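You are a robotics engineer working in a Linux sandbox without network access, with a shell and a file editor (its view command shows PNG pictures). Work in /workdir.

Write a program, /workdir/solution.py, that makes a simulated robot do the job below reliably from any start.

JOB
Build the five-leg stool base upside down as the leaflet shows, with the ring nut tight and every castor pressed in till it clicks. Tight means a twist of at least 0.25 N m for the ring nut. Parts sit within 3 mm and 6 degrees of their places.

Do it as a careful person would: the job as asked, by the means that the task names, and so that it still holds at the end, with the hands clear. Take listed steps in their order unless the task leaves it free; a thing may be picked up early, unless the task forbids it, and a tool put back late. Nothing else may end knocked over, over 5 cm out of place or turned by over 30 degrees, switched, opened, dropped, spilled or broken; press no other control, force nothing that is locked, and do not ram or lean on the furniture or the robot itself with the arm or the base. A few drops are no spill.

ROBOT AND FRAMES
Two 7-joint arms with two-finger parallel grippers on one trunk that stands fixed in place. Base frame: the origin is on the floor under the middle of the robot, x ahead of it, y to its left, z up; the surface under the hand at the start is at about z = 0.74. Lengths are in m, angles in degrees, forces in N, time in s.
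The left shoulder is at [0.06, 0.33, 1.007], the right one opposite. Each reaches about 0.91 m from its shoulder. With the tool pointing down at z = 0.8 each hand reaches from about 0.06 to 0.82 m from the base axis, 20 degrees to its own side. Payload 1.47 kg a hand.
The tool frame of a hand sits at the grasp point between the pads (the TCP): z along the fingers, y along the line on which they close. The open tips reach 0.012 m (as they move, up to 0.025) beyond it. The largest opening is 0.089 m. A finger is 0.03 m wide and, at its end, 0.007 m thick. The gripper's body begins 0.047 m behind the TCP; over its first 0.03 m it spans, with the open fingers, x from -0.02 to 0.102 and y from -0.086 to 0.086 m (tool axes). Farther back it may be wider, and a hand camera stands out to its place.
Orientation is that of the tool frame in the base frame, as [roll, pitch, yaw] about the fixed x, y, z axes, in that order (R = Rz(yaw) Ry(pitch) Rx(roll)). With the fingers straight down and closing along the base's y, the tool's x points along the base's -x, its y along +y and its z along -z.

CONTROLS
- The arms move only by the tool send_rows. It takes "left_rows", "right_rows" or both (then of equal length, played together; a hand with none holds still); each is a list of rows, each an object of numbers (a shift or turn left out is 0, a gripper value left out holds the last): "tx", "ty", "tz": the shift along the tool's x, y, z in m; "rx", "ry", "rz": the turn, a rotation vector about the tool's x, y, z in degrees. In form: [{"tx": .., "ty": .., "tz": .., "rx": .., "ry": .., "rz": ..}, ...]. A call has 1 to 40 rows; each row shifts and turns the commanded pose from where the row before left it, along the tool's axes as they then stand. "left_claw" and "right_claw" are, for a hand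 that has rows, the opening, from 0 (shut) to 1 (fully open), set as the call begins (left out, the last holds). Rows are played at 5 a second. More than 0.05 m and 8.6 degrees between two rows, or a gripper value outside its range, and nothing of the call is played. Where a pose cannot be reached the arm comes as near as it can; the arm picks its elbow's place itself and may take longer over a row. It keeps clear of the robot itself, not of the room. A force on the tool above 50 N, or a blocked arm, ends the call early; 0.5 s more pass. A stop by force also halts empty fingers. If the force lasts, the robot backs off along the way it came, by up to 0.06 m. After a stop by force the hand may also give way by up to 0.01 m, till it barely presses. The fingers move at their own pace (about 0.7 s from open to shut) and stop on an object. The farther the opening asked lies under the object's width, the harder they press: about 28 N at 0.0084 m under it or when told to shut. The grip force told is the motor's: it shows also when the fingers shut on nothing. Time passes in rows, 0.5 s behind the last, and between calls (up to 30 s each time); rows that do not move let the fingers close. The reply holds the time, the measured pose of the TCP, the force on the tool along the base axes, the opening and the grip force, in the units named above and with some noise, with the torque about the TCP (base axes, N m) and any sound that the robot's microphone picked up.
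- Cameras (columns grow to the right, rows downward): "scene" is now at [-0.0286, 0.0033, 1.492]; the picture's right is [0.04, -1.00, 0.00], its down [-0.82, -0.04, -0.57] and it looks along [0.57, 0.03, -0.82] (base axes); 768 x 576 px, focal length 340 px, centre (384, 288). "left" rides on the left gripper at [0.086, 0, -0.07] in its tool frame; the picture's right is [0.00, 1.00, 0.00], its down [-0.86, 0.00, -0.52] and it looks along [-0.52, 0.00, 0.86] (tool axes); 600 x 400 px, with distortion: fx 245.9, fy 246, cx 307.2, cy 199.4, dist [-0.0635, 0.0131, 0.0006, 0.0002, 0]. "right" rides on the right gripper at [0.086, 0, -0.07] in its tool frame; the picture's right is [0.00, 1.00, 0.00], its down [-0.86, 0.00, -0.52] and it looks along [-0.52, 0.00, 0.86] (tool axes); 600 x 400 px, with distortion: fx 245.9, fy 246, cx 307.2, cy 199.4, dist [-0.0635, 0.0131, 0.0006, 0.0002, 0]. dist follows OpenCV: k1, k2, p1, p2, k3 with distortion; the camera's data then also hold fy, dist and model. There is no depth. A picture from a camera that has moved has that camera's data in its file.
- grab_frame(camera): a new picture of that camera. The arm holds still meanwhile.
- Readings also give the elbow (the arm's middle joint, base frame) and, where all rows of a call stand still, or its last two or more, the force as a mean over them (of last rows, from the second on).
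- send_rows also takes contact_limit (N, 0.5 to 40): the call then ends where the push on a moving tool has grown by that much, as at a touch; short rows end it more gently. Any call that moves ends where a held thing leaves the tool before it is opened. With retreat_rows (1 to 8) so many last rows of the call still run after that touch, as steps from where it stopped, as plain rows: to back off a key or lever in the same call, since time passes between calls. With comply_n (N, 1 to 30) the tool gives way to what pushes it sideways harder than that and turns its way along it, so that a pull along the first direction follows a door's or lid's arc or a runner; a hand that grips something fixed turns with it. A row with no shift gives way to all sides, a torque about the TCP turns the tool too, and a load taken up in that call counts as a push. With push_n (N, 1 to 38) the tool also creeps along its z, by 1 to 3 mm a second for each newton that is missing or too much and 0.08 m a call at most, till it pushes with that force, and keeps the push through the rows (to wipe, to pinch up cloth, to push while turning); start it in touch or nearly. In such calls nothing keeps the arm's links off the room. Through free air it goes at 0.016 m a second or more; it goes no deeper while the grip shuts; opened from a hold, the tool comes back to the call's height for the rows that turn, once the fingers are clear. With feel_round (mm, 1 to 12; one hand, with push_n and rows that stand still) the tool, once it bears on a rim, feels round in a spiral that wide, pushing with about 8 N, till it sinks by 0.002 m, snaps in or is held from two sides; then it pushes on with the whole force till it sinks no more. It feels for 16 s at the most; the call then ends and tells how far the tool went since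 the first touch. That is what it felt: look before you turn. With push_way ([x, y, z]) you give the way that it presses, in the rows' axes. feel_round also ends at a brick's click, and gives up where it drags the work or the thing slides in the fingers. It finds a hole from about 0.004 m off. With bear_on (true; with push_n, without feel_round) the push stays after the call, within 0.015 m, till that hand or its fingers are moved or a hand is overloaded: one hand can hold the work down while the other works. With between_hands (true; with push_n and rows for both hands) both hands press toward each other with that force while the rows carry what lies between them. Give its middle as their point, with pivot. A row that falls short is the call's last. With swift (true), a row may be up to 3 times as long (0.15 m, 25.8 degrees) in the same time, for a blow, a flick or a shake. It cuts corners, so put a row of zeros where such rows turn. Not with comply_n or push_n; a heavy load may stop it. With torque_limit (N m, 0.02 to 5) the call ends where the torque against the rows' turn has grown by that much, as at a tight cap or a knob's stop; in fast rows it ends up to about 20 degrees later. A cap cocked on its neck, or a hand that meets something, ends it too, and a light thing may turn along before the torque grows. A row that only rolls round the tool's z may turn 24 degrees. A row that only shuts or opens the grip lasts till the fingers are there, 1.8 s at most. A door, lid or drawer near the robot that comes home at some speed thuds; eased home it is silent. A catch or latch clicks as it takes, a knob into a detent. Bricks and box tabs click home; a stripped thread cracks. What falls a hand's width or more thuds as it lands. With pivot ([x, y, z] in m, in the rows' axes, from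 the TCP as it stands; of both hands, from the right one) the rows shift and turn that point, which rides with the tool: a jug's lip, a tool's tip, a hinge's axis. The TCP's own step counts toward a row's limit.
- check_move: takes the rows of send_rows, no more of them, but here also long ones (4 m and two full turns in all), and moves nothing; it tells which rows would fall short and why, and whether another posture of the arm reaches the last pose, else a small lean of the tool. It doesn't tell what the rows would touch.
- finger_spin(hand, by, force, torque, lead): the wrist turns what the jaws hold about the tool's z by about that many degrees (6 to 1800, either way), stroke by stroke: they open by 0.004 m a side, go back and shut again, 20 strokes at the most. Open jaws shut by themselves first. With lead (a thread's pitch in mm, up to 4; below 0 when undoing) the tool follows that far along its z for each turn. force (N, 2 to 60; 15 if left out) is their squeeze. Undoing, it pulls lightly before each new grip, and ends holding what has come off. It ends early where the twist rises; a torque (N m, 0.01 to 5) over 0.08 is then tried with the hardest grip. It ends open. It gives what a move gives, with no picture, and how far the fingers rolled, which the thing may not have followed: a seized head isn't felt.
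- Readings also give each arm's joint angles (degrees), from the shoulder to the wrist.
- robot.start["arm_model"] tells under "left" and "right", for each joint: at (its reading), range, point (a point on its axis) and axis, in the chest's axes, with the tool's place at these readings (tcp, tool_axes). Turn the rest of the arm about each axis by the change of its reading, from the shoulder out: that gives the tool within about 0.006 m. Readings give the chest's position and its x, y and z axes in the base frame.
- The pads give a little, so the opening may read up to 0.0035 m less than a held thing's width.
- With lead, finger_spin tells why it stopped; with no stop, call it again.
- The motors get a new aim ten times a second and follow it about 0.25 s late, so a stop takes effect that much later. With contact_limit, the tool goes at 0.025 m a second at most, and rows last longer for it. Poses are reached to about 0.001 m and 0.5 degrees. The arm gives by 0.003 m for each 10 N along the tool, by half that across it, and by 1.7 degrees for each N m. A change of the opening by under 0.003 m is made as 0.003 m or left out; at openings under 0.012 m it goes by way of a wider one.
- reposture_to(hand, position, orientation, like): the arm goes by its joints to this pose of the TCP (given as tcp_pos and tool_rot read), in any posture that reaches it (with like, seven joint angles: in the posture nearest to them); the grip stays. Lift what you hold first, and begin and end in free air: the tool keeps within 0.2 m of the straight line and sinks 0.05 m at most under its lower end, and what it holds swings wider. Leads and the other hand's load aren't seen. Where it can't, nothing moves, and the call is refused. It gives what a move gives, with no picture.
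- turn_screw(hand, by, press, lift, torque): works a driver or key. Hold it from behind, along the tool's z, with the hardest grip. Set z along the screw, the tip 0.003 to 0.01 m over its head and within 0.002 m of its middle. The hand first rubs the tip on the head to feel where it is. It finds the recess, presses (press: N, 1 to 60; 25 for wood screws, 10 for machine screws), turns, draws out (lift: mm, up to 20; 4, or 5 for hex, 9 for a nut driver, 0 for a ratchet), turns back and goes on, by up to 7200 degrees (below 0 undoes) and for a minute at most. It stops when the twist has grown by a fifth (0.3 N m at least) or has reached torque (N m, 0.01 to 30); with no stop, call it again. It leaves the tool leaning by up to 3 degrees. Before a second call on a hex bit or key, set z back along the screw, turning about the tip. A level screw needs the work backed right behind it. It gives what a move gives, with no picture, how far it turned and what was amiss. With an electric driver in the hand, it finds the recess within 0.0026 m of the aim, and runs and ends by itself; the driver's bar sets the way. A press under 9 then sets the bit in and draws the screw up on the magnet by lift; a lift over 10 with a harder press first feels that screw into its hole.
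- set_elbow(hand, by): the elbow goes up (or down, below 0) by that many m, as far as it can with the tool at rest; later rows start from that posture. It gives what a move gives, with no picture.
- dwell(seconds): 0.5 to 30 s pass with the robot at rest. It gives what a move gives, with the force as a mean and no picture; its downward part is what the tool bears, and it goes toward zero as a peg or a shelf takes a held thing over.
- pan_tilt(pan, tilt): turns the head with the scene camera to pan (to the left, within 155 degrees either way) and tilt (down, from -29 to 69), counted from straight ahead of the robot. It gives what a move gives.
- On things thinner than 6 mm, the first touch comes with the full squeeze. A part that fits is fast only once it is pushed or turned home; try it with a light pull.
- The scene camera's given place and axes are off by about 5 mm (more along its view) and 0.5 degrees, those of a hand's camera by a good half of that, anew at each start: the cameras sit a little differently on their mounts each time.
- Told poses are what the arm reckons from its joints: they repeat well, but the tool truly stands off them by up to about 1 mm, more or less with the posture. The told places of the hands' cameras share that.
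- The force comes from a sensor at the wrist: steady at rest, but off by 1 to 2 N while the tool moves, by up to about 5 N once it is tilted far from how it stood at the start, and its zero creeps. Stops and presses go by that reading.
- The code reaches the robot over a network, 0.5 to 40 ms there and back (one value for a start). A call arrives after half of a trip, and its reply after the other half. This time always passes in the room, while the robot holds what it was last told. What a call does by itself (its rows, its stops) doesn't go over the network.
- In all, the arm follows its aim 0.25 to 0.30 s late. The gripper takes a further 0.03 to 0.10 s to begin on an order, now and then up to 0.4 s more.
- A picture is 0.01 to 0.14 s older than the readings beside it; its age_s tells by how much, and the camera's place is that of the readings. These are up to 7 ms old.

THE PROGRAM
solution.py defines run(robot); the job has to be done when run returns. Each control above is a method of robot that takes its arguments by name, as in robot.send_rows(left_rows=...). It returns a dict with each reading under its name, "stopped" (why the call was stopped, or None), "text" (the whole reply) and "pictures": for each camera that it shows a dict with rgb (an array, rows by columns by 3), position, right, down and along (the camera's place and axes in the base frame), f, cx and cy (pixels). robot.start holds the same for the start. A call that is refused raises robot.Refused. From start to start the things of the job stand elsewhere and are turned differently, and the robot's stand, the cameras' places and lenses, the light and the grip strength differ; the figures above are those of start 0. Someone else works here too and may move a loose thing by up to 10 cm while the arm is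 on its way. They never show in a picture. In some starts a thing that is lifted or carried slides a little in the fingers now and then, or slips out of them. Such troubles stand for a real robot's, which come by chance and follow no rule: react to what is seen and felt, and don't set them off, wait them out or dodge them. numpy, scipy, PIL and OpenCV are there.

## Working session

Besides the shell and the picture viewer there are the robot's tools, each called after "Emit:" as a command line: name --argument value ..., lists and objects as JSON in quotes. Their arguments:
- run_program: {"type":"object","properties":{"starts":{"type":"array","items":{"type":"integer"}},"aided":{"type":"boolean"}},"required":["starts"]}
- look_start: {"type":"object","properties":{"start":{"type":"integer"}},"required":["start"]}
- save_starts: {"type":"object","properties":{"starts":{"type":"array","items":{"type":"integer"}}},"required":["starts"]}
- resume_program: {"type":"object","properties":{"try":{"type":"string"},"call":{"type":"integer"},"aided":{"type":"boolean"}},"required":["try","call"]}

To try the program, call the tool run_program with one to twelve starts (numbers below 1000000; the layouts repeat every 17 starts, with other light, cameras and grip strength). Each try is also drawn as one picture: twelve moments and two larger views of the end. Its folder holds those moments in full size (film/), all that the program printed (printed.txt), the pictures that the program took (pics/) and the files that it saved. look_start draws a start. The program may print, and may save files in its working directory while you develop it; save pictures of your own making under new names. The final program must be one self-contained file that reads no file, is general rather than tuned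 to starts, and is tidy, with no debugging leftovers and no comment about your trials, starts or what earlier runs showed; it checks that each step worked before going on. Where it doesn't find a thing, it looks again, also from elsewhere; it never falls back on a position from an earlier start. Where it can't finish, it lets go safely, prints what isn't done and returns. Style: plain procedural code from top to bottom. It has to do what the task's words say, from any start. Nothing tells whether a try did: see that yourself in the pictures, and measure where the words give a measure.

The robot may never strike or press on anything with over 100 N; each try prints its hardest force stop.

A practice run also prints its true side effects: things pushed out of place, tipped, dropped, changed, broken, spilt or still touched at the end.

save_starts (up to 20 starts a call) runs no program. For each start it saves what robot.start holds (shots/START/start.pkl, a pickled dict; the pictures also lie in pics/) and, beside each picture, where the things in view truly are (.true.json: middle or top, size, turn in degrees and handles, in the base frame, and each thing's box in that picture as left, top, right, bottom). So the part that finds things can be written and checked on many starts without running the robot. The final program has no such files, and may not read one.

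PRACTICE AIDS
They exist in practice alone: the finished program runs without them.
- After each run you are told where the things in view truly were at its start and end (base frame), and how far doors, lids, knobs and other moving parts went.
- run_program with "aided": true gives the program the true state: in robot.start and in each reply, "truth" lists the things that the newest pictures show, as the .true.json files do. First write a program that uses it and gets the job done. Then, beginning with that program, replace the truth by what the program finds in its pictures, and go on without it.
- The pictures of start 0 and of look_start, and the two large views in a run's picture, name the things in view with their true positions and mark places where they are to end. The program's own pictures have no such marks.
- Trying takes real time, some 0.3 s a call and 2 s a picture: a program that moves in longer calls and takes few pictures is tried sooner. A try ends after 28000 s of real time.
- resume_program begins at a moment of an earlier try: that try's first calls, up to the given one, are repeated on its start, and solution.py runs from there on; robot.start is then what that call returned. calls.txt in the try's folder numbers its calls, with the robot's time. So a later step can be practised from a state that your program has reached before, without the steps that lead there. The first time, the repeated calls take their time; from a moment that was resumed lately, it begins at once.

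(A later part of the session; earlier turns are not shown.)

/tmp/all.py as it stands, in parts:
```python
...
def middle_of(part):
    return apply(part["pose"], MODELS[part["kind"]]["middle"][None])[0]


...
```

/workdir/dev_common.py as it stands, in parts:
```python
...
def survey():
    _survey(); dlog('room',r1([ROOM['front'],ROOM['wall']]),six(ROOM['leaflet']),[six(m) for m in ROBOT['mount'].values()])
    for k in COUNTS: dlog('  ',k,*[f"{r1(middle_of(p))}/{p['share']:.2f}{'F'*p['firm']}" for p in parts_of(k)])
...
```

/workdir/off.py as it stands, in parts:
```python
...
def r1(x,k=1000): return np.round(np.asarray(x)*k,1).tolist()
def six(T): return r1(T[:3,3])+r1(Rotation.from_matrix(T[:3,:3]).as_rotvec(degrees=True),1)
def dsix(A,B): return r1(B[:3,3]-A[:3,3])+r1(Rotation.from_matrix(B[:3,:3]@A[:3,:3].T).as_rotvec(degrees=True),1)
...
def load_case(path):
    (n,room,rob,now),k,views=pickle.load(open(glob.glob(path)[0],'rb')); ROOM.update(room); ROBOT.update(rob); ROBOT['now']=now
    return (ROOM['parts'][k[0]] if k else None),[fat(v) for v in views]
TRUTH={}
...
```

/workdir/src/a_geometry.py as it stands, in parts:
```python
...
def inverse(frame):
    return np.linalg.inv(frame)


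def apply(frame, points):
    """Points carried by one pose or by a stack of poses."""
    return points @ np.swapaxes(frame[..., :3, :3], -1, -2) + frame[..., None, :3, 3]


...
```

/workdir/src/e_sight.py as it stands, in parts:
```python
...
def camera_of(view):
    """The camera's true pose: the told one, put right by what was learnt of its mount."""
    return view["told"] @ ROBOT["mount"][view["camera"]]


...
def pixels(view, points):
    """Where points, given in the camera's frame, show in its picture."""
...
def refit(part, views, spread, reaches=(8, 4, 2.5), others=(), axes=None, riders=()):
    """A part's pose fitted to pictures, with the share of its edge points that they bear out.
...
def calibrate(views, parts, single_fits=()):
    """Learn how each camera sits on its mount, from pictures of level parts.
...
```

```bash
cd /workdir; cat src/i_*.py
```

```text
# ---------------------------------------------------------------- taking and placing parts

CLOSE_UP = (12, 6, 3, 2.5)

# How high over its place a part is held while it is lined up.
LOOK_FROM = {"hub": 0.03, "leg": 0.043, "plate": 0.036, "nut": 0.014, "insert": 0.023, "castor": 0.06}


def see(part, views):
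    """Put a part's pose right from fresh pictures; False where they don't show it."""
    riders = [rider for rider in riders_of(part) if rider["kind"] not in ("leg", "castor")]
    spread = (3, 3, 2, 4, 4, 4)
    if part["firm"]:
        spread = (3, 3, 0.05, 0.02, 0.02, 1 if part["state"] == "built" else 3)
    fit = refit(part, views, spread, CLOSE_UP, without(ROOM["parts"], part, *riders), riders=riders)
    if fit["share"] > 0.33:
        move(part, fit["pose"])
    return fit["share"] > 0.33


def see_held(hand, view):
    """Find how a part sits in the fingers; if it has slid, look for it farther from where it was gripped."""
    part, frame = ROBOT["held"][hand], tool(hand)

    def fitted(slide):
        guess = {"kind": part["kind"], "pose": frame @ slide @ part["gripped"]}
        return refit(guess, [view], (1.2, 1, 1.5, 1, 2, 1), CLOSE_UP, axes=frame[:3, :3])

    fit = fitted(np.eye(4))
    if fit["share"] < 0.42:
        slid = max((fitted(shift(x, 0, z) @ turn(Y, pitch)) for x in (-0.004, 0, 0.004) for z in (-0.004, 0, 0.004, 0.008)
                    for pitch in (-20, -10, 0, 10, 20)), key=lambda trial: trial["share"])
        if slid["share"] > fit["share"] + 0.06:
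            fit, part["gripped"] = slid, inverse(frame) @ slid["pose"]
    require(fit["share"] > 0.2, f"the {part['kind']} does not show in the {hand} hand")
    part.update(pose=fit["pose"], in_hand=inverse(frame) @ fit["pose"])


def close_in(hand, target):
    """The last part of the way to a grasp, ready to stop at a touch; then the fingers shut."""
    glide(hand, target @ shift(z=-0.045))
    glide(hand, target, contact_limit=5)
    require(length(tool(hand)[:3, 3] - target[:3, 3]) < 0.004, f"the {hand} hand met something")
    set_opening(hand, 0)


def back_off(hand, width):
    set_opening(hand, width)
    glide(hand, tool(hand) @ shift(z=-0.065))


def pick(hand, part, grasp):
    """Take a part from where it lies or from the other hand."""
    giver, target = holder_of(part), part["pose"] @ grasp["pose"]
    part["shunned"].append((hand, target))
    if not giver:
        park(other(hand))
    set_opening(hand, grasp["open"])
    go(hand, target @ shift(z=-0.075), target)
    require(see(part, [look(hand)]), f"the {part['kind']} is not where it was")
    close_in(hand, part["pose"] @ grasp["pose"])
    require(grasp["width"] - 0.005 < opening(hand) < grasp["open"] - 0.006, f"the {part['kind']} was not gripped well")
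    in_hand = inverse(tool(hand)) @ part["pose"]
    if opening(hand) < grasp["width"] + 0.003:
        in_hand = centred(part["kind"], grasp, in_hand)
    part.update(grasp=grasp, gripped=in_hand, in_hand=in_hand, shunned=[], firm=False, base=None)
    ROBOT["held"][hand] = part
    if giver:
        del ROBOT["held"][giver]
        back_off(giver, 0.06)
        park(giver)
        return
    axis = part["pose"][:3, 2] if part["pose"][2, 2] > 0.9 else Z
    glide(hand, shift(*0.03 * axis) @ tool(hand), step=0.008)
    glide(hand, shift(z=0.04) @ tool(hand))
    require(opening(hand) > grasp["width"] - 0.008, f"the {part['kind']} slipped out")


def centred(kind, grasp, in_hand):
    """How a part sits once the pads have drawn it to their middle and, a leg, square to them."""
    result = inverse(grasp["pose"])
    if kind == "leg" and grasp["use"] != "pass":
        slant = np.degrees(np.arcsin(result[1, 2]))
        result = turn(result[:3, 0], slant * np.sign(result[1, 1])) @ result
    miss = in_hand[:3, 3] - inverse(grasp["pose"])[:3, 3]
    return shift(miss[0], 0, miss[2]) @ result if length(miss) < 0.005 else result


def tool_over(hand, place, height):
    return shift(z=height) @ pose_of(place) @ inverse(ROBOT["held"][hand]["in_hand"])


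def offset_from(hand, place):
    """Where the held part stands from its place."""
    return (tool(hand) @ ROBOT["held"][hand]["in_hand"] - pose_of(place))[:3, 3]


def line_up(hand, place):
    """Hold the part over its place, and put it in line by what the hand's camera shows of both."""
    part, base = ROBOT["held"][hand], place["base"]
    height = LOOK_FROM[part["kind"]] if base else 0.03
    go(hand, tool_over(hand, place, max(height + 0.025, 0.055)), tool_over(hand, place, 0))
    for _ in range(4):
        view = look(hand)
        see_held(hand, view)
        if base and not see(base, [view]):
            require(see(base, look_around(hand, pose_of(place)[:3, 3], 0.26, 2)), f"the {base['kind']} has moved")
            go(hand, tool_over(hand, place, height + 0.025), tool_over(hand, place, 0))
            continue
        offset = offset_from(hand, place)
        if length(offset[:2]) < 0.0005 and offset[2] < height + 0.003:
            return
        glide(hand, tool_over(hand, place, height))
        if not base:
            return


def lower(hand, place, beyond):
    """Lower the part till it touches or is beyond its place by so much; where it catches early, feel for the hole."""
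    part = ROBOT["held"][hand]
    if not place["base"]:
        glide(hand, tool_over(hand, place, -beyond), step=0.003, contact_limit=4)
        return
    if part["kind"] == "castor":
        glide(hand, tool_over(hand, place, 0.03))
    glide(hand, tool_over(hand, place, -beyond), step=0.004, contact_limit=5, comply_n=2)
    for _ in range(2):
        if offset_from(hand, place)[2] > 0.005:
            play(hand, [{}] * 5, push_n=8, feel_round=4, push_way=(-tool(hand)[2, :3]).tolist())
        if offset_from(hand, place)[2] > 0.003:
            glide(hand, shift(z=-offset_from(hand, place)[2] - beyond) @ tool(hand), 0.004, contact_limit=7, comply_n=2)
    require(offset_from(hand, place)[2] < 0.005, f"the {part['kind']} did not go in")


def let_go(hand):
    part = ROBOT["held"].pop(hand)
    part["pose"] = tool(hand) @ part["in_hand"]
    back_off(hand, part["grasp"]["open"] + 0.002)


def put(hand, place):
    """Set the held part down at a place where it is to wait, or hold it out for the other hand."""
    part = ROBOT["held"][hand]
    if place["giver"]:
        go(hand, tool_over(hand, place, 0))
        see_held(hand, look(hand))
        return
    line_up(hand, place)
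    lower(hand, place, 0.0 if place["base"] else 0.008)
    let_go(hand)
    part["pose"] = shift(z=-0.003) @ pose_of(place) if place["base"] else pose_of(place)
    part["firm"] = part["kind"] != "castor"
    if not see(part, [look(hand)]):
        hunt(part)


def bring(part, goals):
    """Get a part into a hand that can take it to a goal, by stopovers if need be: the hand and the goal."""
    for _ in range(6):
        chosen = plan(part, goals)
        if not chosen:
            make_room(part, goals)
            continue
        hand, grasp, stops = chosen
        pick(hand, part, grasp)
        direct = goals if grasp["use"] == "fit" or not goals[0]["base"] else []
        place = easiest(hand, direct + stops) or easiest(hand, stopovers(part))
        require(place, f"there is no place for the {part['kind']}")
        if any(place is goal for goal in goals):
            return hand, place
        put(hand, place)
    raise Failed(f"the {part['kind']} cannot be brought to its place")


def make_room(part, goals):
    """Move aside the loose part that is most in the way."""
    skin = MODELS[part["kind"]]["skin"][:200]
    points = np.vstack([apply(part["pose"], skin), apply(pose_of(goals[0]), skin)])
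    loose = without(parts_of("leg", "plate", "nut", "insert", "castor", state="loose"), part)
    gaps = [gap_to([thing], points).min() + np.isinf(pick_efforts(thing)).all() for thing in loose]
    require(min(gaps, default=1) < 0.035, f"the {part['kind']} is out of reach")
    put_aside(loose[int(np.argmin(gaps))])


def put_aside(part):
    """Lay a part down away from where it is and from where the legs are to go."""
    ghosts = [{"kind": "leg", "pose": parts_of("hub")[0]["pose"] @ seat} for seat in LEG_SEATS]
    places = table_places(part["kind"], things_but() + ghosts)
    require(places and plan(part, places), f"the {part['kind']} is in the way")
    put(*bring(part, places))


def recover(part):
    """After a mishap: draw the hands back, set down what they hold, and find the part again."""
    for hand, held in list(ROBOT["held"].items()):
        held["pose"] = tool(hand) @ held["in_hand"]
        if opening(hand) < 0.008:
            del ROBOT["held"][hand]
            if held is not part:
                hunt(held)
    for hand in HANDS:
        if hand in ROBOT["held"]:
            glide(hand, shift(z=0.05) @ tool(hand), step=0.01)
        elif tool(hand)[2, 3] < ROOM["table"] + 0.2:
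            back_off(hand, max(opening(hand) + 0.012, 0.04))
    for hand, held in list(ROBOT["held"].items()):
        place = easiest(hand, [stop for stop in stopovers(held) if not stop["giver"]])
        require(place, f"there is no place for the {held['kind']}")
        put(hand, place)
        if held is part:
            return
    if part["state"] == "loose":
        hunt(part)
```

```bash
cd /workdir; cat src/j_*.py
```

```text
# ---------------------------------------------------------------- the survey

COUNTS = {"tray": 1, "board": 1, "hub": 1, "plate": 1, "nut": 1, "leg": 5, "insert": 5, "castor": 5}


def guess_room(view):
    """The table's front edge and the wall at its right, roughly, from the head's first picture."""
    xs, ys = np.arange(0.12, 1.2, 0.003), np.arange(-0.75, 0.8, 0.003)
    spots = pixels(view, apply(inverse(camera_of(view)), grid_of(xs, ys, ROOM["table"])))
    image = np.log(sample(view["rgb"].astype(np.float32), spots).mean(2) + 10)
    step = np.median(ndimage.gaussian_filter1d(image[:, (ys > -0.15) & (ys < 0.3)], 1, axis=0, order=1), axis=1)
    front = xs[(xs < 0.5) & (step >= min(0.08, step[xs < 0.5].max()))][-1]
    crease = np.median(ndimage.gaussian_filter1d(image[(xs > front + 0.02) & (xs < front + 0.75)], 2.5, order=2), axis=0)
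    ROOM.update(front=front, wall=ys[np.argmax(crease * (ys < -0.42))] + 0.012,
                leaflet=shift(front + 0.44, 0.05, ROOM["table"]) @ turn(Y, 30))


def measure_room(volume):
    """The front edge, the wall and the leaflet, from the pictures of the whole table."""
    edges = volume["paints"][PAINTS.index("edge"), 0]
    xs, ys = (low + VOXEL * np.arange(size) for low, size in zip(volume["low"], edges.shape))
    across = np.median(edges[:, (ys > -0.2) & (ys < 0.4)], 1) * (np.abs(xs - ROOM["front"]) < 0.03)
    along = np.median(edges[(xs > ROOM["front"]) & (xs < ROOM["front"] + 0.5)], 0) * (np.abs(ys - ROOM["wall"]) < 0.03)
    if across.max() > 40:
        ROOM["front"] = xs[across > across.max() / 2][-1] - 0.004
    if along.max() > 20:
        ROOM["wall"] = ys[along > along.max() / 2].mean() + 0.003
    frames = [frame for _, frame in guesses(volume, "leaflet") if frame[0, 3] > ROOM["front"] + 0.35]
    if frames:
        leaflet = {"kind": "leaflet", "pose": frames[0]}
        ROOM["leaflet"] = refit(leaflet, volume["views"], (10, 10, 1, 0.2, 1, 3), (16, 10, 6, 3))["pose"]


def note_parts(volume, *kinds):
    """Add the parts of these kinds that are still missing, as far as the pictures show them."""
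    for kind in kinds:
        if len(parts_of(kind)) < COUNTS[kind]:
            ROOM["parts"] += find(volume, kind, COUNTS[kind] - len(parts_of(kind)), things_but())


def missing_kinds():
    return [kind for kind, count in COUNTS.items() if len(parts_of(kind)) < count]


def look_for_missing(views):
    """Look more closely at one stretch of the table after another while parts are missing."""
    for x, y in ((0.1, ROOM["wall"] + 0.12), (0.38, ROOM["wall"] + 0.12), (0.42, -0.15), (0.1, -0.1),
                 (0.42, 0.45), (0.12, 0.5), (0.3, 0.15)):
        if missing_kinds():
            point = np.array([ROOM["front"] + x, y, ROOM["table"]])
            views = views + look_around(nearer_hand(point), point, 0.3, 3)
            note_parts(paint_volume(views, point[:2] - 0.22, point[:2] + 0.22), *missing_kinds())


def survey():
    """Find the room and all the parts, and learn from the hub and the flat parts how the cameras sit."""
    for _ in range(3):
        ROOM["parts"] = []
        views = look_everywhere()
        volume = whole_table(views)
        measure_room(volume)
        note_parts(volume, "hub")
        for hub in parts_of("hub"):
            close = [view for hand in HANDS for view in look_around(hand, middle_of(hub), 0.23, 4)]
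            if close and all(refit(hub, [view], (4, 4, 4, 1, 1, 3), CLOSE_UP)["share"] > 0.35 for view in close):
                views += close
                calibrate(views, [hub])
                note_parts(whole_table(views), *BOARDS, "plate", "nut", "leg")
                calibrate(views, [part for part in parts_of("hub", "plate", "nut", "leg") if part["firm"]])
                note_parts(whole_table(views), *COUNTS)
                look_for_missing(views)
                return
    raise Failed("the hub is not to be found")


# ---------------------------------------------------------------- the steps

def choose_site():
    """Where to build: clear of other things, on the table, and with every socket in easy reach."""
    sites = np.array([shift(x, y, ROOM["table"]) @ turn(Z, yaw) for x in ROOM["front"] + np.arange(0.18, 0.32, 0.01)
                      for y in np.arange(-0.08, 0.2, 0.01) for yaw in range(0, 72, 6)])
    points = apply(sites, np.array([(seat @ shift(x, 0, 0.008))[:3, 3] for seat in LEG_SEATS
                                    for x in np.linspace(0.02, 0.2024, 10)]))
    sockets = points[:, 9::10]

    def short(values, least, scale):
        return (np.maximum(0, least - values) / scale) ** 2

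    cost = short(gap_to(parts_of(*BOARDS), points).min(1), 0.036, 0.006)
    cost += short(sockets[..., 0].min(1), ROOM["front"] + 0.015, 0.01)
    cost += short(room_gap(sockets + 0.12 * Z).min(1), 0.11, 0.025)
    for part in parts_of("plate", "nut", "insert", "castor"):
        cost += np.minimum(8, short(gap_to([part], points, 0.05).min(1), 0.045, 0.008))
    cost += short(gap_to(parts_of("leg"), sites[:, :3, 3] + 0.01 * Z, 0.1), 0.09, 0.005)
    reaches = [length((sockets - shoulder(hand))[..., :2]) for hand in HANDS]
    left, right = (short(0.66, reach, 0.08) + short(reach, 0.34, 0.06) for reach in reaches)
    return sites[np.argmin(cost + np.minimum(left + 1.5, right).sum(1))]


def persist(step, choose):
    """Do a step with a part, and try again after a mishap."""
    for _ in range(6):
        part = choose()
        try:
            step(part)
            return
        except Failed as trouble:
            print(f"Trying again: {trouble}.")
        for _ in range(3):
            try:
                recover(part)
                break
            except Failed as trouble:
                print(f"Trying again: {trouble}.")
    raise Failed(f"the {part['kind']} could not be fitted")


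def next_part(kind):
    """The loose part of this kind that is easiest to take; legs that lie in the way come first."""
    if not parts_of(kind, state="loose"):
        note_parts(whole_table(look_everywhere()), kind)
        look_for_missing([])
    loose, ghosts = parts_of(kind, state="loose"), [{"kind": "leg", "pose": pose_of(slot)} for slot in free_slots()]
    require(loose, f"a {kind} is not to be found")

    def trouble(part):
        cost = (pick_efforts(part) + STOP_COST * ~used_to(GRASPS[kind], "fit")).min()
        return cost + 200 * gap_to(ghosts, apply(part["pose"], MODELS[kind]["skin"][:200]), 0.03).min()

    return min(loose, key=trouble) if loose[1:] else loose[0]


def free_slots():
    hub = parts_of("hub")[0]
    slots = [place_at(seat, hub) for seat in LEG_SEATS]
    return [slot for slot in slots if all(leg["kind"] != "leg" or turn_between(leg["pose"], pose_of(slot)) > 30
                                          for leg in riders_of(hub))]


def next_leg_for(kind):
    """The leg that still lacks a part of this kind and is hardest for the right hand to reach."""
    legs = [leg for leg in parts_of("leg") if all(rider["kind"] != kind for rider in riders_of(leg))]
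    return max(legs, key=lambda leg: length((leg["pose"] @ SOCKET)[:3, 3] - shoulder("right")))


def any_way_round(seat, base):
    return [place_at(seat @ turn(Z, angle), base) for angle in ROUND]


def height_over_seat(hand, part, place):
    """How far a part that was let go stands over its place, by the pictures; None where they don't show it."""
    views = [look(hand)]
    for _ in range(2):
        part["pose"] = pose_of(place)
        see(place["base"], views)
        fits = [refit({"kind": part["kind"], "pose": shift(z=height) @ pose_of(place)}, views,
                      (0.4, 0.4, 3, 0.3, 0.3, 1), (6, 3, 2.5), things_but(part)) for height in (0, 0.005, 0.01)]
        fit = max(fits, key=lambda fit: fit["share"])
        if fit["share"] > 0.33:
            return fit["pose"][2, 3] - pose_of(place)[2, 3]
        views = look_around(hand, pose_of(place)[:3, 3], 0.24, 2)
    return None


def note_built(part, place):
    part.update(pose=pose_of(place), base=place["base"], state="built", firm=True)


def set_hub(hub):
    site = choose_site()
    put(*bring(hub, [place_at(site @ turn(Z, 72 * k)) for k in range(5)]))
    require(length((hub["pose"] - site)[:3, 3]) < 0.01, "the hub is not at its place")


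def drop_in(part, goals):
    """Lower a leg or the plate into its place, and see that it lies there."""
    hand, place = bring(part, goals)
    line_up(hand, place)
    lower(hand, place, 0.004)
    let_go(hand)
    height = height_over_seat(hand, part, place)
    require(height is not None and height < 0.0025, f"the {part['kind']} does not lie in its place")
    note_built(part, place)


def fit_leg(leg):
    def gap(slot, things):
        return gap_to(things, apply(pose_of(slot), MODELS["leg"]["skin"][:400])).min()

    others = without(parts_of("leg", "plate", "nut", "insert", "castor", state="loose"), leg)
    while all(gap(slot, others) < 0.006 for slot in free_slots()):
        put_aside(min(others, key=lambda thing: gap(free_slots()[0], [thing])))
    drop_in(leg, [slot for slot in free_slots() if gap(slot, others) >= 0.006])


def fit_plate(plate):
    drop_in(plate, any_way_round(shift(z=0.046), parts_of("hub")[0]))


def start_nut(nut):
    hand, place = bring(nut, any_way_round(shift(z=0.074), parts_of("hub")[0]))
    line_up(hand, place)
    lower(hand, place, 0.005)
    let_go(hand)
    height = height_over_seat(hand, nut, place)
    require(height is not None and height < 0.003, "the nut does not lie on its thread")
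    note_built(nut, {**place, "seat": shift(z=height) @ place["seat"]})


def steady(leg, frame, hands):
    """Shut a hand round the outer half of a leg that is to lie at frame; returns that hand."""
    grasps = [{**grasp, "open": grasp["open"] + 0.014} for grasp in GRASPS["leg"] if abs(grasp["pose"][1, 2]) < 0.01
              and grasp["pose"][0, 3] > 0.12 and grasp["pose"][0, 2] < 0.01]
    cost = efforts([frame], grasps, things_but(leg))[:, 0] - [2 * grasp["cost"] for grasp in grasps]
    cost[[hand not in hands for hand in HANDS]] = np.inf
    require(np.isfinite(cost.min()), "a leg cannot be held")
    side, best = np.unravel_index(cost.argmin(), cost.shape)
    hand, target = HANDS[side], frame @ grasps[best]["pose"]
    park(other(hand))
    set_opening(hand, grasps[best]["open"])
    go(hand, target @ shift(z=-0.075), target)
    close_in(hand, target)
    require(opening(hand) > 0.02, "the leg was not gripped")
    return hand


def screw_nut(nut):
    """One hand holds a leg while the other turns the nut down, stroke by stroke, till it is tight."""
    hub, hand = nut["base"], "right"
    leg = max(parts_of("leg"), key=lambda leg: leg["pose"][1, 0])
    helper = steady(leg, leg["pose"], [other(hand)])
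    grip = GRASPS["nut"][0]["pose"][2, 3]
    heading = heading_of(hub["pose"][:3, 3] - shoulder(hand)) + 120

    def start(rise):
        return downward((*hub["pose"][:2, 3], nut["pose"][2, 3] + grip + rise), heading)

    set_opening(hand, 0.07)
    go(hand, start(0.06), start(0))
    close_in(hand, start(0))
    for _ in range(16):
        require(abs(opening(hand) - 0.055) < 0.004, "the nut was not gripped")
        before = tool(hand)[2, 3]
        stopped = play(hand, [{"rz": 6}] * 40, push_n=2, torque_limit=0.2)
        nut["pose"] = shift(z=tool(hand)[2, 3] - before) @ nut["pose"]
        if stopped and twist_up(hand):
            break
        set_opening(hand, 0.07)
        require(swing(hand, start(0), postures_for(hand, start(0)[None], near=joints(hand))[0][0]), "the wrist is stuck")
        set_opening(hand, 0)
    else:
        raise Failed("the nut does not get tight")
    back_off(hand, 0.07)
    height = height_over_seat(hand, nut, place_at(shift(z=0.062), hub))
    park(hand)
    back_off(helper, 0.055)
    require(height is not None and height < 0.002, "the nut is not down on the plate")


def twist_up(hand):
    """Turn on in small steps till the wrist keeps a twist well over the one asked for."""
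    twists = []
    for _ in range(10):
        play(hand, [{"rz": 1}] * 2 + [{}] * 3)
        twists.append(reading(hand, "wrist_torque")[2])
        if min(twists[-2:]) > 0.4 and twists[1:]:
            return True
    return False


def fit_insert(insert):
    leg = next_leg_for("insert")
    hand, place = bring(insert, any_way_round(INSERT_SEAT @ shift(z=0.01), leg))
    line_up(hand, place)
    lower(hand, place, 0.0)
    let_go(hand)
    place = place_at(INSERT_SEAT, leg)
    height = height_over_seat(hand, insert, place)
    if height is not None and height > 0.0012:
        press_down(hand, (pose_of(place) @ shift(z=0.0311))[:3, 3], 12)
        height = height_over_seat(hand, insert, place)
    require(height is not None and height < 0.002, "the insert is not in its socket")
    note_built(insert, place)


def press_down(hand, point, force):
    """Press on a point with the shut fingertips."""
    frame = pose(tool(hand)[:3, :3])
    tip = np.array([-0.012 * np.sign(frame[2, 0]) * (abs(frame[2, 0]) > 0.1), 0, tip_reach(0)])
    frame = shift(*(point - frame[:3, :3] @ tip)) @ frame
    set_opening(hand, 0)
    glide(hand, shift(z=0.02) @ frame)
    glide(hand, shift(z=-0.015) @ frame, step=0.003, contact_limit=force)
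    back_off(hand, 0.05)


def fit_castor(castor):
    leg = next_leg_for("castor")
    goals = [place_at(CASTOR_SEAT @ turn(Z, swivel), leg, 1.5 * (swivel != 0)) for swivel in ROUND]
    hand, place = bring(castor, goals)
    line_up(hand, place)
    ROBOT["heard"] = ""
    lower(hand, place, 0.0)
    for force in (30, 38):
        if "snap" not in ROBOT["heard"]:
            glide(hand, shift(z=-0.03) @ tool(hand), step=0.002, contact_limit=force)
    require("snap" in ROBOT["heard"], "the castor did not click")
    let_go(hand)
    note_built(castor, place)


def see_stool():
    """Find each leg afresh, and the hub by the legs' necks; returns the legs with the poses that they should have."""
    hub, legs = parts_of("hub")[0], parts_of("leg")
    views = [view for hand in HANDS for view in look_around(hand, hub["pose"][:3, 3] + 0.03 * Z, 0.33, 2)]
    for leg in legs:
        riders = riders_of(leg)
        fits = [refit({"kind": "leg", "pose": hub["pose"] @ turn(Z, yaw) @ inverse(hub["pose"]) @ leg["pose"]}, views,
                      (2, 2, 0.05, 0.02, 0.02, 2), (8, 4, 2.5), things_but(leg)) for yaw in (0, -2.5, 2.5, -6, 6)]
        fit = max(fits, key=lambda fit: fit["share"])
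        require(fit["share"] > 0.3, "a leg does not show in its slot")
        move(leg, fit["pose"])
    necks = np.array([(leg["pose"] @ shift(0.018))[:3, 3] for leg in legs])
    centre = necks.mean(0)
    yaws = np.array([heading_of(neck - centre) for neck in necks])
    slips = (yaws - heading_of(hub["pose"][:3, 0]) + 36) % 72 - 36
    return [(leg, shift(*centre) @ turn(Z, yaw - slip + slips.mean()) @ shift(0.035))
            for leg, yaw, slip in zip(legs, yaws, slips)]


def straighten_legs():
    """The legs have some play in their slots: bring those that have swung back to the middle of it."""
    for _ in range(3):
        crooked = [(leg, frame) for leg, frame in see_stool() if turn_between(leg["pose"], frame) > 0.8]
        if not crooked:
            return
        for leg, frame in crooked:
            back_off(steady(leg, frame, HANDS), 0.05)
            move(leg, frame)


def give_up():
    """Set down whatever is still held, gently."""
    for hand in list(ROBOT["held"]):
        glide(hand, shift(z=ROOM["table"] - tool(hand)[2, 3]) @ tool(hand), step=0.005, contact_limit=4)
        let_go(hand)


def begin(robot):
    ROBOT.update(link=robot, now=robot.start, mount={camera: np.eye(4) for camera in (*HANDS, "scene")})
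    learn_arms(robot.start)
    guess_room(make_view("scene", robot.start["pictures"]["scene"]))
    travel("left", rest_pose("left"))
    park("right")
    park("left")


STEPS = [("hub", set_hub)] + [("leg", fit_leg)] * 5 + [("plate", fit_plate), ("nut", start_nut)]


def run(robot):
    try:
        begin(robot)
        survey()
        for kind, step in STEPS:
            persist(step, lambda: next_part(kind))
        persist(screw_nut, lambda: parts_of("nut")[0])
        straighten_legs()
        for kind, step in [("insert", fit_insert)] * 5 + [("castor", fit_castor)] * 5:
            persist(step, lambda: next_part(kind))
        straighten_legs()
        print("The stool base is built.")
    except Failed as trouble:
        print(f"Not done: {trouble}.")
        give_up()
    for hand in HANDS:
        travel(hand, rest_pose(hand))
```

```bash
cd /workdir; cat dev_common.py; cat lg.sh; cat off.py; cat t10.py; cat t11.py; cat mock.py; cat solution.py
```

```text
import pickle, json, glob, sys, time, os, traceback
for f in sorted(glob.glob(SRC+'/[a-z]_*.py')): exec(compile(open(f).read(),f,'exec'))
DEV={'calls':0,'pics':0,'log':open('dev.txt','w',1),'t0':time.time()}
def dlog(*a): print(f"[{DEV['calls']} t{ROBOT['now']['t']:.0f}]",*a,file=DEV['log'])
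def r1(x,k=1000): return np.round(np.asarray(x)*k,1).tolist()
def six(T): return r1(T[:3,3])+r1(Rotation.from_matrix(T[:3,:3]).as_rotvec(degrees=True),1)
def dsix(A,B): return r1(B[:3,3]-A[:3,3])+r1(Rotation.from_matrix(B[:3,:3]@A[:3,:3].T).as_rotvec(degrees=True),1)
_command=command
def command(name,**a):
    DEV['calls']+=1
    try: r=_command(name,**a)
    except ROBOT['link'].Refused as e: dlog('    REFUSED',name,str(e)[:200]); raise
    if name=='grab_frame':
        DEV['pic']=r['pictures'][a['camera']]; DEV['truth']=r.get('truth'); return r
    h=a.get('hand') or ('left' if 'left_rows' in a else 'right')
    extra={k:(np.round(v,2).tolist()) for k,v in a.items() if not k.endswith('rows') and k not in('hand','like','position','orientation')}
    txt=' | '.join(l for l in r['text'].split('\n') if not l.startswith(('left','right','t:','chest','head ')))
    if r.get('stopped') or name not in('send_rows','reposture_to') or any(k in a for k in('contact_limit','push_n','comply_n','torque_limit')) or 'heard' in r['text'] or 'short' in txt:
        dlog('     ',name if name!='send_rows' else '',h,extra,'F',r1(reading(h,'contact_force'),1),'w',r1(opening(h)),'z',r1(tool(h)[2,3]),'Tz',reading(h,'wrist_torque')[2],txt[:200])
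    if name=='reposture_to':
        d=np.abs(np.array(a['like'])-reading(h,'joint angles')).max()
        if d>8: dlog('      POSTURE off by',round(d),h,r1(a['like'],1),r1(reading(h,'joint angles'),1))
    return r
_make_view=make_view
def make_view(camera,picture):
    v=_make_view(camera,picture); v['call']=DEV['calls']; return v
def gam(rgb,g=0.7): return (255*(rgb[:,:,::-1]/255.)**g).astype(np.uint8)
def shot(view,parts,name='',s=1.5):
    im=cv2.resize(gam(view['rgb']),None,fx=s,fy=s,interpolation=cv2.INTER_CUBIC); cam=camera_of(view)
    for k,part in enumerate(parts):
        T=inverse(cam)@part['pose']; pts,_=seen_edges(view,part['kind'],T,[p for p in parts if p is not part])
        for u in (pixels(view,apply(T,pts))+.5)*s-.5: cv2.circle(im,(int(u[0]*8),int(u[1]*8)),6,((0,0,255),(0,255,0),(255,0,0))[min(k,2)],-1,cv2.LINE_AA,3)
    cv2.putText(im,f"{view['call']} {name}",(5,20),0,.7,(0,255,255),2); cv2.imwrite(f"o{view['call']:04d}{name}.jpg",im)
def slim(v): return {k:x for k,x in v.items() if k not in('paints','slopes')}
def fat(v):
    smooth=cv2.GaussianBlur(v['rgb'].astype(np.float32),(0,0),0.7); v['slopes']=[np.rint(cv2.Sobel(smooth,cv2.CV_32F,dx,1-dx,scale=2)).astype(np.int16) for dx in (1,0)]; return v
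def state(): return (DEV['calls'],ROOM,{k:ROBOT[k] for k in ROBOT if k not in('link','now')},{k:x for k,x in ROBOT['now'].items() if k not in('pictures','truth')})
def checkpoint(name): pickle.dump(state(),open(f'ck_{name}.pkl','wb'))
def restore(robot,path):
    n,room,rob,_=pickle.load(open(path,'rb')); DEV['calls']=n; ROOM.update(room); ROBOT.update(rob); ROBOT['link']=robot; ROBOT['now']=robot.start
def case(name,part,views): pickle.dump((state(),[k for k,p in enumerate(ROOM['parts']) if p is part],[slim(v) for v in views]),open(f"c{DEV['calls']:04d}{name}.pkl",'wb'))
_refit=refit
def refit(*a,**k):
    r=_refit(*a,**k); DEV['shares'].append(round(r['share'],2)); return r
DEV['shares']=[]
_see=see
def see(part,views,*a,**k):
    DEV['shares']=[]; T=part['pose']; case('see',part,views); ok=_see(part,views,*a,**k)
    dlog('    see',part['kind'],ok,DEV['shares'][:8],dsix(T,part['pose']))
    if views: shot(views[0],[part]+riders_of(part)+[p for p in ROBOT['held'].values() if p is not part],'see')
    return ok
_see_held=see_held
def see_held(hand,view):
    DEV['shares']=[]; p=ROBOT['held'][hand]; T=p['gripped']; case('held',p,[view])
    try: return _see_held(hand,view)
    finally: dlog('    held',p['kind'],DEV['shares'][:1],max(DEV['shares']),dsix(T,p['in_hand']),'w',r1(opening(hand))); shot(view,[p],'held')
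_hos=height_over_seat
def height_over_seat(hand,part,place):
    DEV['shares']=[]; r=_hos(hand,part,place); dlog('    height',part['kind'],None if r is None else r1(r),DEV['shares']); return r
_pick=pick
def pick(hand,part,grasp):
    T=part['pose']@grasp['pose']; dlog('  pick',hand,part['kind'],six(part['pose']),grasp['use'],'cost %.1f lean %.0f'%(grasp['cost'],angle_between(T[:3,2],-Z))); _pick(hand,part,grasp); dlog('    picked w',r1(opening(hand)))
_line_up=line_up
def line_up(hand,place):
    T=tool_over(hand,place,0); dlog('  line_up',(place['base'] or {}).get('kind'),r1(pose_of(place)[:3,3]),'lean %.0f cost %.1f'%(angle_between(T[:3,2],-Z),place['cost'])); _line_up(hand,place); dlog('    offset',r1(offset_from(hand,place)))
_lower=lower
def lower(hand,place,*a):
    try: _lower(hand,place,*a)
    finally: dlog('    lowered',r1(offset_from(hand,place)))
def traced(name):
    f=globals()[name]
    def g(*a,**k):
        if name[:4] in('fit_','set_','star','scre','stra'): checkpoint(f"{DEV['calls']:04d}{name}")
        dlog(name.upper(),*[x['kind'] for x in a if isinstance(x,dict) and 'kind' in x],'real %.0f cpu %.0f'%(time.time()-DEV['t0'],time.process_time()))
        try: return f(*a,**k)
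        except Failed as e: dlog('FAILED',name,e); raise
    globals()[name]=g
for name in 'survey set_hub fit_leg fit_plate start_nut screw_nut straighten_legs fit_insert fit_castor recover hunt make_room put_aside steady press_down give_up'.split():
    if name in globals(): traced(name)
_survey=survey
def survey():
    _survey(); dlog('room',r1([ROOM['front'],ROOM['wall']]),six(ROOM['leaflet']),[six(m) for m in ROBOT['mount'].values()])
    for k in COUNTS: dlog('  ',k,*[f"{r1(middle_of(p))}/{p['share']:.2f}{'F'*p['firm']}" for p in parts_of(k)])
_see_stool=see_stool
def see_stool():
    DEV['shares']=[]; r=_see_stool(); dlog('    stool',[dsix(f,l['pose'])[5] for l,f in r],DEV['shares']); return r
_run=run
def run(robot):
    try: _run(robot)
    except Exception: dlog(traceback.format_exc()); print(traceback.format_exc()[-400:])
    dlog('END real %.0f cpu %.0f'%(time.time()-DEV['t0'],time.process_time()))
#!/bin/bash
# lg.sh run from to
awk -v a=${2:-0} -v b=${3:-99999} '{n=substr($1,2)+0; if($1 !~ /^\[/ || (n>=a && n<=b)) print}' runs/$1/dev.txt | sed -e "s/stopped in row \([0-9]*\) ([a-z]* hand): the force on the tool changed by as much.*/STOP\1/" -e "s/stopped in row \([0-9]*\) ([a-z]* hand): the torque grew.*/TSTOP\1/" -e "s/'//g" -e 's/contact_limit/cl/; s/comply_n/cn/; s/-0\.0\([],]\)/0\1/g; s/\.0\([],]\)/\1/g; s/, / /g; s/   */  /g' | cut -c1-${4:-200}
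import pickle, glob, sys, time, re, traceback
for f in sorted(glob.glob('/workdir/src/[a-z]_*.py')): exec(compile(open(f).read(),f,'exec'))
def r1(x,k=1000): return np.round(np.asarray(x)*k,1).tolist()
def six(T): return r1(T[:3,3])+r1(Rotation.from_matrix(T[:3,:3]).as_rotvec(degrees=True),1)
def dsix(A,B): return r1(B[:3,3]-A[:3,3])+r1(Rotation.from_matrix(B[:3,:3]@A[:3,:3].T).as_rotvec(degrees=True),1)
def fat(v):
    smooth=cv2.GaussianBlur(v['rgb'].astype(np.float32),(0,0),0.7); v['slopes']=[np.rint(cv2.Sobel(smooth,cv2.CV_32F,dx,1-dx,scale=2)).astype(np.int16) for dx in (1,0)]; return v
def load_case(path):
    (n,room,rob,now),k,views=pickle.load(open(glob.glob(path)[0],'rb')); ROOM.update(room); ROBOT.update(rob); ROBOT['now']=now
    return (ROOM['parts'][k[0]] if k else None),[fat(v) for v in views]
TRUTH={}
for l in open('/workdir/v/truth.txt'):
    if l.startswith('start'): cur=TRUTH.setdefault(int(l.split()[1]),[])
    else:
        m=re.match(r'\s+\w+ (\w+) (\[.*?\]) (\[.*?\]) (\S+) (\S+)',l); cur.append((m[1],np.array(eval(m[2])),float(m[4]),float(m[5])))
def box_middle(p): s=MODELS[p['kind']]['skin']; return apply(p['pose'],(s.max(0)+s.min(0))[None]/2)[0]
def gam(rgb,g=0.7): return (255*(rgb[:,:,::-1]/255.)**g).astype(np.uint8)
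def grid(ims,cols,out):
    h=max(i.shape[0] for i in ims); w=max(i.shape[1] for i in ims); M=np.zeros((h*((len(ims)+cols-1)//cols),w*cols,3),np.uint8)
    for k,i in enumerate(ims): M[k//cols*h:k//cols*h+i.shape[0],k%cols*w:k%cols*w+i.shape[1]]=i
    cv2.imwrite(out,M)
def overlay(view,parts,c=None,size=None,px=500,others=(),text=''):
    cam=camera_of(view)
    if c is None: s=px/600; M=np.array([[s,0,0],[0,s,0]]); sh=(px,int(view['rgb'].shape[0]*s))
    else:
        l=apply(inverse(cam),np.array(c)[None])[0]; uv=pixels(view,l); s=px/(size*view['focus'][0]/l[2]); M=np.array([[s,0,px/2-s*uv[0]],[0,s,px/2-s*uv[1]]]); sh=(px,px)
    im=cv2.warpAffine(gam(view['rgb']),M,sh,flags=cv2.INTER_CUBIC)
    for k,part in enumerate(parts):
        T=inverse(cam)@part['pose']; pts,_=seen_edges(view,part['kind'],T,[*others,*without(parts,part)])
        for u in pixels(view,apply(T,pts))@M[:,:2].T+M[:,2]: cv2.circle(im,(int(u[0]*8),int(u[1]*8)),7,((0,0,255),(0,255,0),(255,0,0))[min(k,2)],-1,cv2.LINE_AA,3)
    cv2.putText(im,text,(3,14),0,.5,(0,255,255)); return im
exec(open('off.py').read())
ims=[]
for s in map(int,sys.argv[1:]):
    hub,views=load_case(f'runs/01[89]_start{s+17}/c*survey.pkl'); t=time.process_time()
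    calibrate(views,[hub]); m1=dict(ROBOT['mount'])
    note_parts(whole_table(views),*BOARDS,'plate','nut','leg')
    calibrate(views,[p for p in parts_of('hub','plate','nut','leg') if p['firm']])
    note_parts(whole_table(views),*COUNTS)
    print(s,'front %.3f wall %.3f'%(ROOM['front'],ROOM['wall']),'cpu %.0f'%(time.process_time()-t),[dsix(m1[h],ROBOT['mount'][h]) for h in HANDS])
    out=[]
    for k in list(COUNTS)[2:]:
        T=[c for n,c,_,_ in TRUTH[s] if n==k]; o=[]
        for p in parts_of(k):
            d=min([box_middle(p)-c for c in T],key=length); o.append('%.2f%s%s'%(p['share'],'F'*p['firm'],'(%.0f,%.0f,%.0f)'%tuple(1000*d) if length(d)<.03 else '?'))
            if (not p['firm']) or length(d)>.004 and k!='castor': ims.append(overlay(best_views(views,middle_of(p),1)[0],[p],middle_of(p),.26 if k=='leg' else .12,150,text=f"{s} {p['share']:.2f}"))
        out.append(k[0].upper()+' '+' '.join(o)+' MISSING'*(COUNTS[k]-len(o)))
    print('   ',' | '.join(out).replace('-0,','0,').replace('-0)','0)'),flush=True)
    pickle.dump((dict(ROOM),ROOM['parts']),open(f'v/found{s}.pkl','wb'))
if ims: grid(ims,12,f'v/m{sys.argv[1]}.png')
exec(open('off.py').read())
for s in map(int,sys.argv[1:]):
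    hub,views=load_case(f'runs/01[89]_start{s+17}/c*survey.pkl')
    F=[refit(hub,[v],(4,4,4,1,1,3),CLOSE_UP) for v in views[-8:]]
    calibrate(views,[hub],F); print(s,r1(hub['pose'][:2,3]-[t for t in TRUTH[s] if t[0]=='hub'][0][1][:2]),[six(m) for m in ROBOT['mount'].values()][:2],[round(float(refit(hub,[v],(.01,)*6,(2.5,))['share']-f['share']),2) for v,f in zip(views[-8:],F)])
import pickle, glob, sys, time, traceback
for f in sorted(glob.glob('/workdir/src/[a-z]_*.py')): exec(compile(open(f).read(),f,'exec'))
class Mock:
    class Refused(Exception): pass
    def __init__(s,st): s.start=dict(st); s.now={k:v for k,v in st.items() if k!='pictures'}; s.now.update(text='',stopped=None); s.n=0; s.expect=0; s.swings=0; s.rad=0
    def put(s,h,T,q):
        s.now=dict(s.now); s.now[h+'_tcp_pos']=T[:3,3].tolist(); s.now[h+'_tool_rot']=Rotation.from_matrix(T[:3,:3]).as_euler('xyz',degrees=True).tolist(); s.now[h+'_joint angles']=np.degrees(q).tolist()
    def reposture_to(s,hand,position,orientation,like):
        s.swings+=1; s.rad+=np.abs(np.radians(like)-joints(hand)).max()
        s.put(hand,pose(Rotation.from_euler('xyz',orientation,degrees=True).as_matrix(),position),np.radians(like)); s.now.update(text='',stopped=None); return s.now
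    def send_rows(s,**a):
        h='left' if 'left_rows' in a else 'right'; T=tool(h); q=joints(h)[None]; s.n+=1
        for r in a[h+'_rows']:
            if r:
                T=T@nudge([r.get(k,0) for k in('tx','ty','tz')]+[np.radians(r.get(k,0)) for k in('rx','ry','rz')]); q,ok=settle_joints(h,T[None],q)
                if not ok[0]: print('   !! rows out of reach',h,T[:3,3].round(3)); break
        s.put(h,T,q[0]); s.now.update(text='heard: snap',stopped=None)
        if h+'_claw' in a: s.now[h+'_gripper_width']=a[h+'_claw']*FULL_OPENING or s.expect
        return s.now
look=lambda c:None
see=lambda p,v:True
def see_held(h,v): p=ROBOT['held'][h]; p['pose']=tool(h)@p['in_hand']
height_over_seat=lambda *a:0.0
def hunt(p): raise Failed('hunt')
_pick=pick
def pick(h,p,g):
    ROBOT['link'].expect=g['width']; T=p['pose']@g['pose']
    print(f"   pick {h} {p['kind']} at {p['pose'][:3,3].round(2)} {g['use']} cost {g['cost']:.1f} lean {angle_between(T[:3,2],-Z):.0f}",end=''); _pick(h,p,g)
    d=inverse(p['in_hand'])@inverse(g['pose']); 
    if turn_between(p['in_hand'],inverse(g['pose']))>1: print(' (turned %.0f -> lean in part %.0f)'%(turn_between(p['in_hand'],inverse(g['pose'])),np.degrees(np.arcsin(p['in_hand'][1,2]))),end='')
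_lu=line_up
def line_up(h,pl):
    T=tool_over(h,pl,0); print(f" -> {(pl['base'] or {}).get('kind')} {pose_of(pl)[:3,3].round(2)} lean {angle_between(T[:3,2],-Z):.0f} cost {pl['cost']:.1f}"); _lu(h,pl)
_st=steady
def steady(*a): ROBOT['link'].expect=.03; r=_st(*a); ROBOT['link'].expect=.055; return r
def screw(nut):
    leg=max(parts_of('leg'),key=lambda l:l['pose'][1,0]); h=steady(leg,leg['pose'],['left']); nut['pose']=shift(z=-.012)@nut['pose']; back_off(h,.055)
    for leg in parts_of('leg'): h=steady(leg,leg['pose'],HANDS); back_off(h,.05); print('  steady',h,end='')
    print()
for s in map(int,sys.argv[1:]):
    room,parts=pickle.load(open(f'v/found{s}.pkl','rb')); ROOM.update(room); ROOM['parts']=parts
    for p in parts: p.setdefault('shunned',[]); p.setdefault('base',None); p.setdefault('state','loose')
    st=pickle.load(open(f'shots/{s}/start.pkl','rb')); R=Mock(st); ROBOT.update(link=R,now=R.now,held={},rest={}); learn_arms(st)
    print('=====',s,'front',round(ROOM['front'],3),'wall',round(ROOM['wall'],3),{k:len(parts_of(k)) for k in COUNTS})
    t0=time.process_time()
    try:
        travel('left',rest_pose('left')); park('right'); park('left')
        for kind,step in STEPS+[('nut',None)]+[('insert',fit_insert)]*5+[('castor',fit_castor)]*5:
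            t=time.process_time()
            if step is None: screw(parts_of('nut')[0]); continue
            if not parts_of(kind,state='loose'): print('  no',kind); continue
            p=next_part(kind); step(p)
            if time.process_time()-t>6: print('      cpu',round(time.process_time()-t,1))
    except Exception: print(); traceback.print_exc(limit=-3,file=sys.stdout)
    print('total cpu',round(time.process_time()-t0),'rows calls',R.n,'swings',R.swings,'rad',round(R.rad))
SRC='/workdir/src'
exec(open('/workdir/dev_common.py').read())
def calibrate(views,parts):
    case('survey',parts[0],views); raise Failed('dumped')
def give_up(): pass
```

```bash
cd /workdir; cat > t12.py <<'EOF'
exec(open('off.py').read())
for s in map(int,sys.argv[1:]):
    hub,views=load_case(f'runs/01[89]_start{s+17}/c*survey.pkl')
    F=[refit(hub,[v],(4,4,4,1,1,3),CLOSE_UP) for v in views[-8:]]
    calibrate(views,[hub],F); print('layout',s,len(views),r1(hub['pose'][:2,3]-[t for t in TRUTH[s] if t[0]=='hub'][0][1][:2]),[six(m) for m in ROBOT['mount'].values()][:2])
    for v,f in zip(views[-8:],F):
        g=refit(hub,[v],(4,4,4,1,1,3),CLOSE_UP); h=v['camera']; T=v['hands'][h][0]
        cam=camera_of(v); a=pixels(v,apply(inverse(cam),middle_of(hub)[None]))[0]; b=pixels(v,apply(inverse(cam),middle_of(g)[None]))[0]
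        print('  ',h,v['call'],'share %.2f %.2f'%(refit(hub,[v],(.01,)*6,(2.5,))['share'],g['share']),dsix(hub['pose'],g['pose']),'px',r1(b-a,1),'mount',dsix(CAMERA_ON_TOOL,inverse(T)@v['told']),'q',np.degrees(v['hands'][h][2]).round().astype(int).tolist())
EOF
OMP_NUM_THREADS=1 python t12.py 5 8 9 1 2>&1 | sed 's/-0\.0\b/0/g; s/, / /g'
```

```text
layout 5 21 [-1.4 -1.6] [[2.1 -0.2 -5.9 0.3 -0.1 0.3] [-0.4 1.9 2.5 -0.4 0.3 -0.3]]
   left 44 share 0.55 0.58 [0.6 0.6 -0.4 0.2 -0.2 -0.2] px [-0.4 0.4] mount [0.8 0.3 0.2 0.0 0 0.1] q [22 48 1 60 4 72 -81]
   left 47 share 0.63 0.67 [-0.8 0.1 -1.1 0.3 0.7 -0.1] px [0.3 0.4] mount [0.0 0.5 0.1 -0.1 0.1 0.1] q [22 22 0 115 -1 12 1]
   left 50 share 0.53 0.54 [-0.7 0.3 0.1 0.1 0.5 -0.2] px [-0.5 0.1] mount [-0.5 -0.3 -0.3 -0.1 0.0 0.1] q [22 48 -1 60 -5 72 81]
   left 53 share 0.73 0.75 [-0.4 -0.1 -0.4 0.1 0.3 -0.2] px [0.4 0] mount [0.6 0.4 0.3 -0.1 0.0 0.2] q [13 29 2 98 37 40 -79]
   right 57 share 0.69 0.70 [-0.3 -0.2 -0.3 -0.3 0.1 0.1] px [-0.1 0.3] mount [1.1 -0.1 0.1 -0.2 0.0 0.1] q [32 34 1 97 -1 19 0]
   right 60 share 0.23 0.70 [-2.1 2.3 -0.4 -0.3 0.5 0.1] px [-2.2 2.5] mount [1.0 -0.4 0.5 0 0.1 0.1] q [41 42 0 76 -32 47 72]
   right 63 share 0.26 0.73 [2.6 -0.7 -0.4 -0.2 -0.1 0.1] px [2.9 0.1] mount [1.1 0.5 0 -0.1 0.0 0.1] q [25 43 0 76 32 47 -72]
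   right 66 share 0.63 0.64 [0.6 0.1 -0.9 -0.1 -0.2 0.0] px [0.2 -0.1] mount [1.1 -0.1 0.7 -0.2 0.1 0.0] q [32 34 2 122 2 -31 -2]
layout 8 21 [0.0 -0.5] [[0.6 5.8 -3.5 0.3 0.2 0] [-3.1 1.3 0.7 0.0 0.2 -0.1]]
   left 44 share 0.22 0.60 [0.2 3.5 -0.3 -0.1 0.2 0.1] px [1.3 3.1] mount [-0.5 0.4 0.1 0.0 0 0] q [37 31 -1 87 6 61 -83]
   left 47 share 0.30 0.73 [-0.7 2.3 -1.9 -0.3 0 0.1] px [-1.6 2.1] mount [-0.2 -0.5 0 0.0 0.1 0] q [37 12 -1 130 1 7 -1]
   left 50 share 0.52 0.56 [-0.3 0.4 0 0.1 -0.1 0.1] px [-0.5 0.0] mount [0.2 -0.2 0 -0.1 0.1 0.0] q [36 31 -1 87 -5 61 82]
   left 53 share 0.36 0.58 [0.9 0.8 -0.9 0.4 0.2 -0.1] px [1.2 -0.7] mount [0.8 0.0 0.3 -0.1 0 -0.1] q [40 43 -1 66 -8 84 145]
   right 57 share 0.68 0.70 [-0.6 0.3 -0.5 0.1 0.3 0.1] px [0.2 0.2] mount [0.3 0.6 -0.2 0.1 0.0 -0.1] q [31 25 0 97 -6 58 83]
   right 60 share 0.76 0.77 [0.0 -0.1 -0.2 -0.1 0.2 -0.1] px [0.1 0] mount [0.2 0.7 -0.1 -0.1 0.1 0.0] q [29 7 2 137 -2 5 2]
   right 63 share 0.57 0.58 [0.0 -0.4 -0.1 -0.1 -0.1 0.0] px [-0.2 0.3] mount [-0.3 -0.5 -0.1 0 0 -0.1] q [29 25 3 97 4 58 -82]
   right 66 share 0.59 0.61 [0 0.1 0.1 0.4 -0.1 0.1] px [-0.1 0] mount [0.3 -0.7 -0.2 -0.1 -0.1 0.0] q [26 35 2 79 8 78 -145]
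layout 9 21 [1.1 1.8] [[0.2 -2.0 2.0 -1.0 -0.4 0.1] [-0.9 -0.8 -2.2 -0.6 0.0 -0.5]]
   left 44 share 0.22 0.61 [0.2 -2.8 0.5 0.8 -0.9 -0.3] px [-1.0 -2.6] mount [0.7 -0.3 0.2 0.1 -0.1 0.0] q [30 28 2 92 5 59 -82]
   left 47 share 0.30 0.68 [-0.1 -1.2 0.6 1.0 0.7 -0.1] px [1.4 -1.1] mount [0.3 0.5 0.2 0.1 0.0 0.1] q [35 9 -3 134 1 6 -1]
   left 50 share 0.55 0.62 [-0.8 -0.8 0.6 -0.4 0.8 -0.3] px [0.0 1.0] mount [-0.4 0.1 -0.2 0 0.1 0.0] q [31 28 0 92 -6 59 82]
   left 53 share 0.32 0.61 [-1.7 -1.2 0.4 -0.7 0.2 -0.3] px [-2.0 0.5] mount [-0.2 -0.1 -0.1 -0.2 0.0 0.1] q [36 39 -1 73 -9 81 146]
   right 57 share 0.66 0.70 [-0.6 0.9 -0.3 0.4 0.2 0.1] px [-0.2 0.7] mount [-0.3 -0.8 -0.2 0.1 0.0 0.0] q [34 32 0 86 -6 62 82]
   right 60 share 0.70 0.72 [0.3 0.3 0.2 0.0 0 -0.1] px [-0.1 -0.4] mount [1.3 -0.7 0.6 0.0 0.1 0.0] q [33 12 1 130 -2 7 1]
   right 63 share 0.60 0.61 [0.6 -0.2 0.0 -0.2 -0.5 0.1] px [0.3 0.3] mount [0.8 0.5 -0.2 -0.1 0.0 0.0] q [33 32 2 86 5 62 -82]
   right 66 share 0.63 0.65 [0.5 0.6 -0.1 0.5 -0.4 0.1] px [0.4 0.2] mount [0.1 0.6 -0.2 -0.1 -0.1 0.0] q [30 44 2 64 7 84 -144]
layout 1 21 [-1.1 0.1] [[-0.2 1.1 -5.3 0.3 -0.2 -0.1] [1.0 -6.4 -4.4 -1.1 0.3 -0.4]]
   left 44 share 0.58 0.60 [-0.3 0.1 0.1 0.1 -0.1 -0.2] px [0.3 0] mount [0 0.3 0.4 0 -0.1 -0.1] q [24 3 3 127 6 49 -83]
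   left 47 share 0.72 0.76 [-0.4 -0.1 -0.5 0.1 0.1 -0.1] px [0.4 0.3] mount [0.1 0.2 -0.1 0.1 0 0] q [1 -16 34 159 43 6 -32]
   left 50 share 0.49 0.56 [-0.9 0.5 0.1 0.3 0.3 -0.1] px [-0.9 0.2] mount [-0.2 -0.3 0.4 0 0.0 -0.1] q [14 3 12 127 -7 50 84]
   left 53 share 0.49 0.58 [-1.0 0.2 0.3 0.0 0.3 -0.2] px [-0.8 -0.4] mount [0.5 -0.3 0.3 -0.1 0.0 0.0] q [28 12 4 114 -10 67 150]
   right 57 share 0.34 0.69 [1.5 0.5 0.1 0.7 0.9 0.3] px [-1.2 -1.4] mount [0.8 -0.3 -0.2 0.1 0.0 0] q [47 31 0 88 -6 60 82]
   right 60 share 0.40 0.76 [1.0 0.1 0.2 -0.5 0.8 0.3] px [0.8 -1.2] mount [0.5 0.8 0.1 0.0 0.1 0.0] q [46 11 2 131 -1 7 1]
   right 63 share 0.49 0.60 [1.2 -0.4 1.0 -0.8 -0.7 0.3] px [0.7 1.0] mount [-0.3 0.3 -0.4 -0.1 0.0 0.0] q [47 31 2 88 4 61 -82]
   right 66 share 0.41 0.59 [1.7 -0.3 0.4 0.3 -1.0 0.3] px [-0.7 1.4] mount [-0.4 -0.3 -0.4 -0.1 -0.1 0] q [44 42 1 67 8 83 -145]
```

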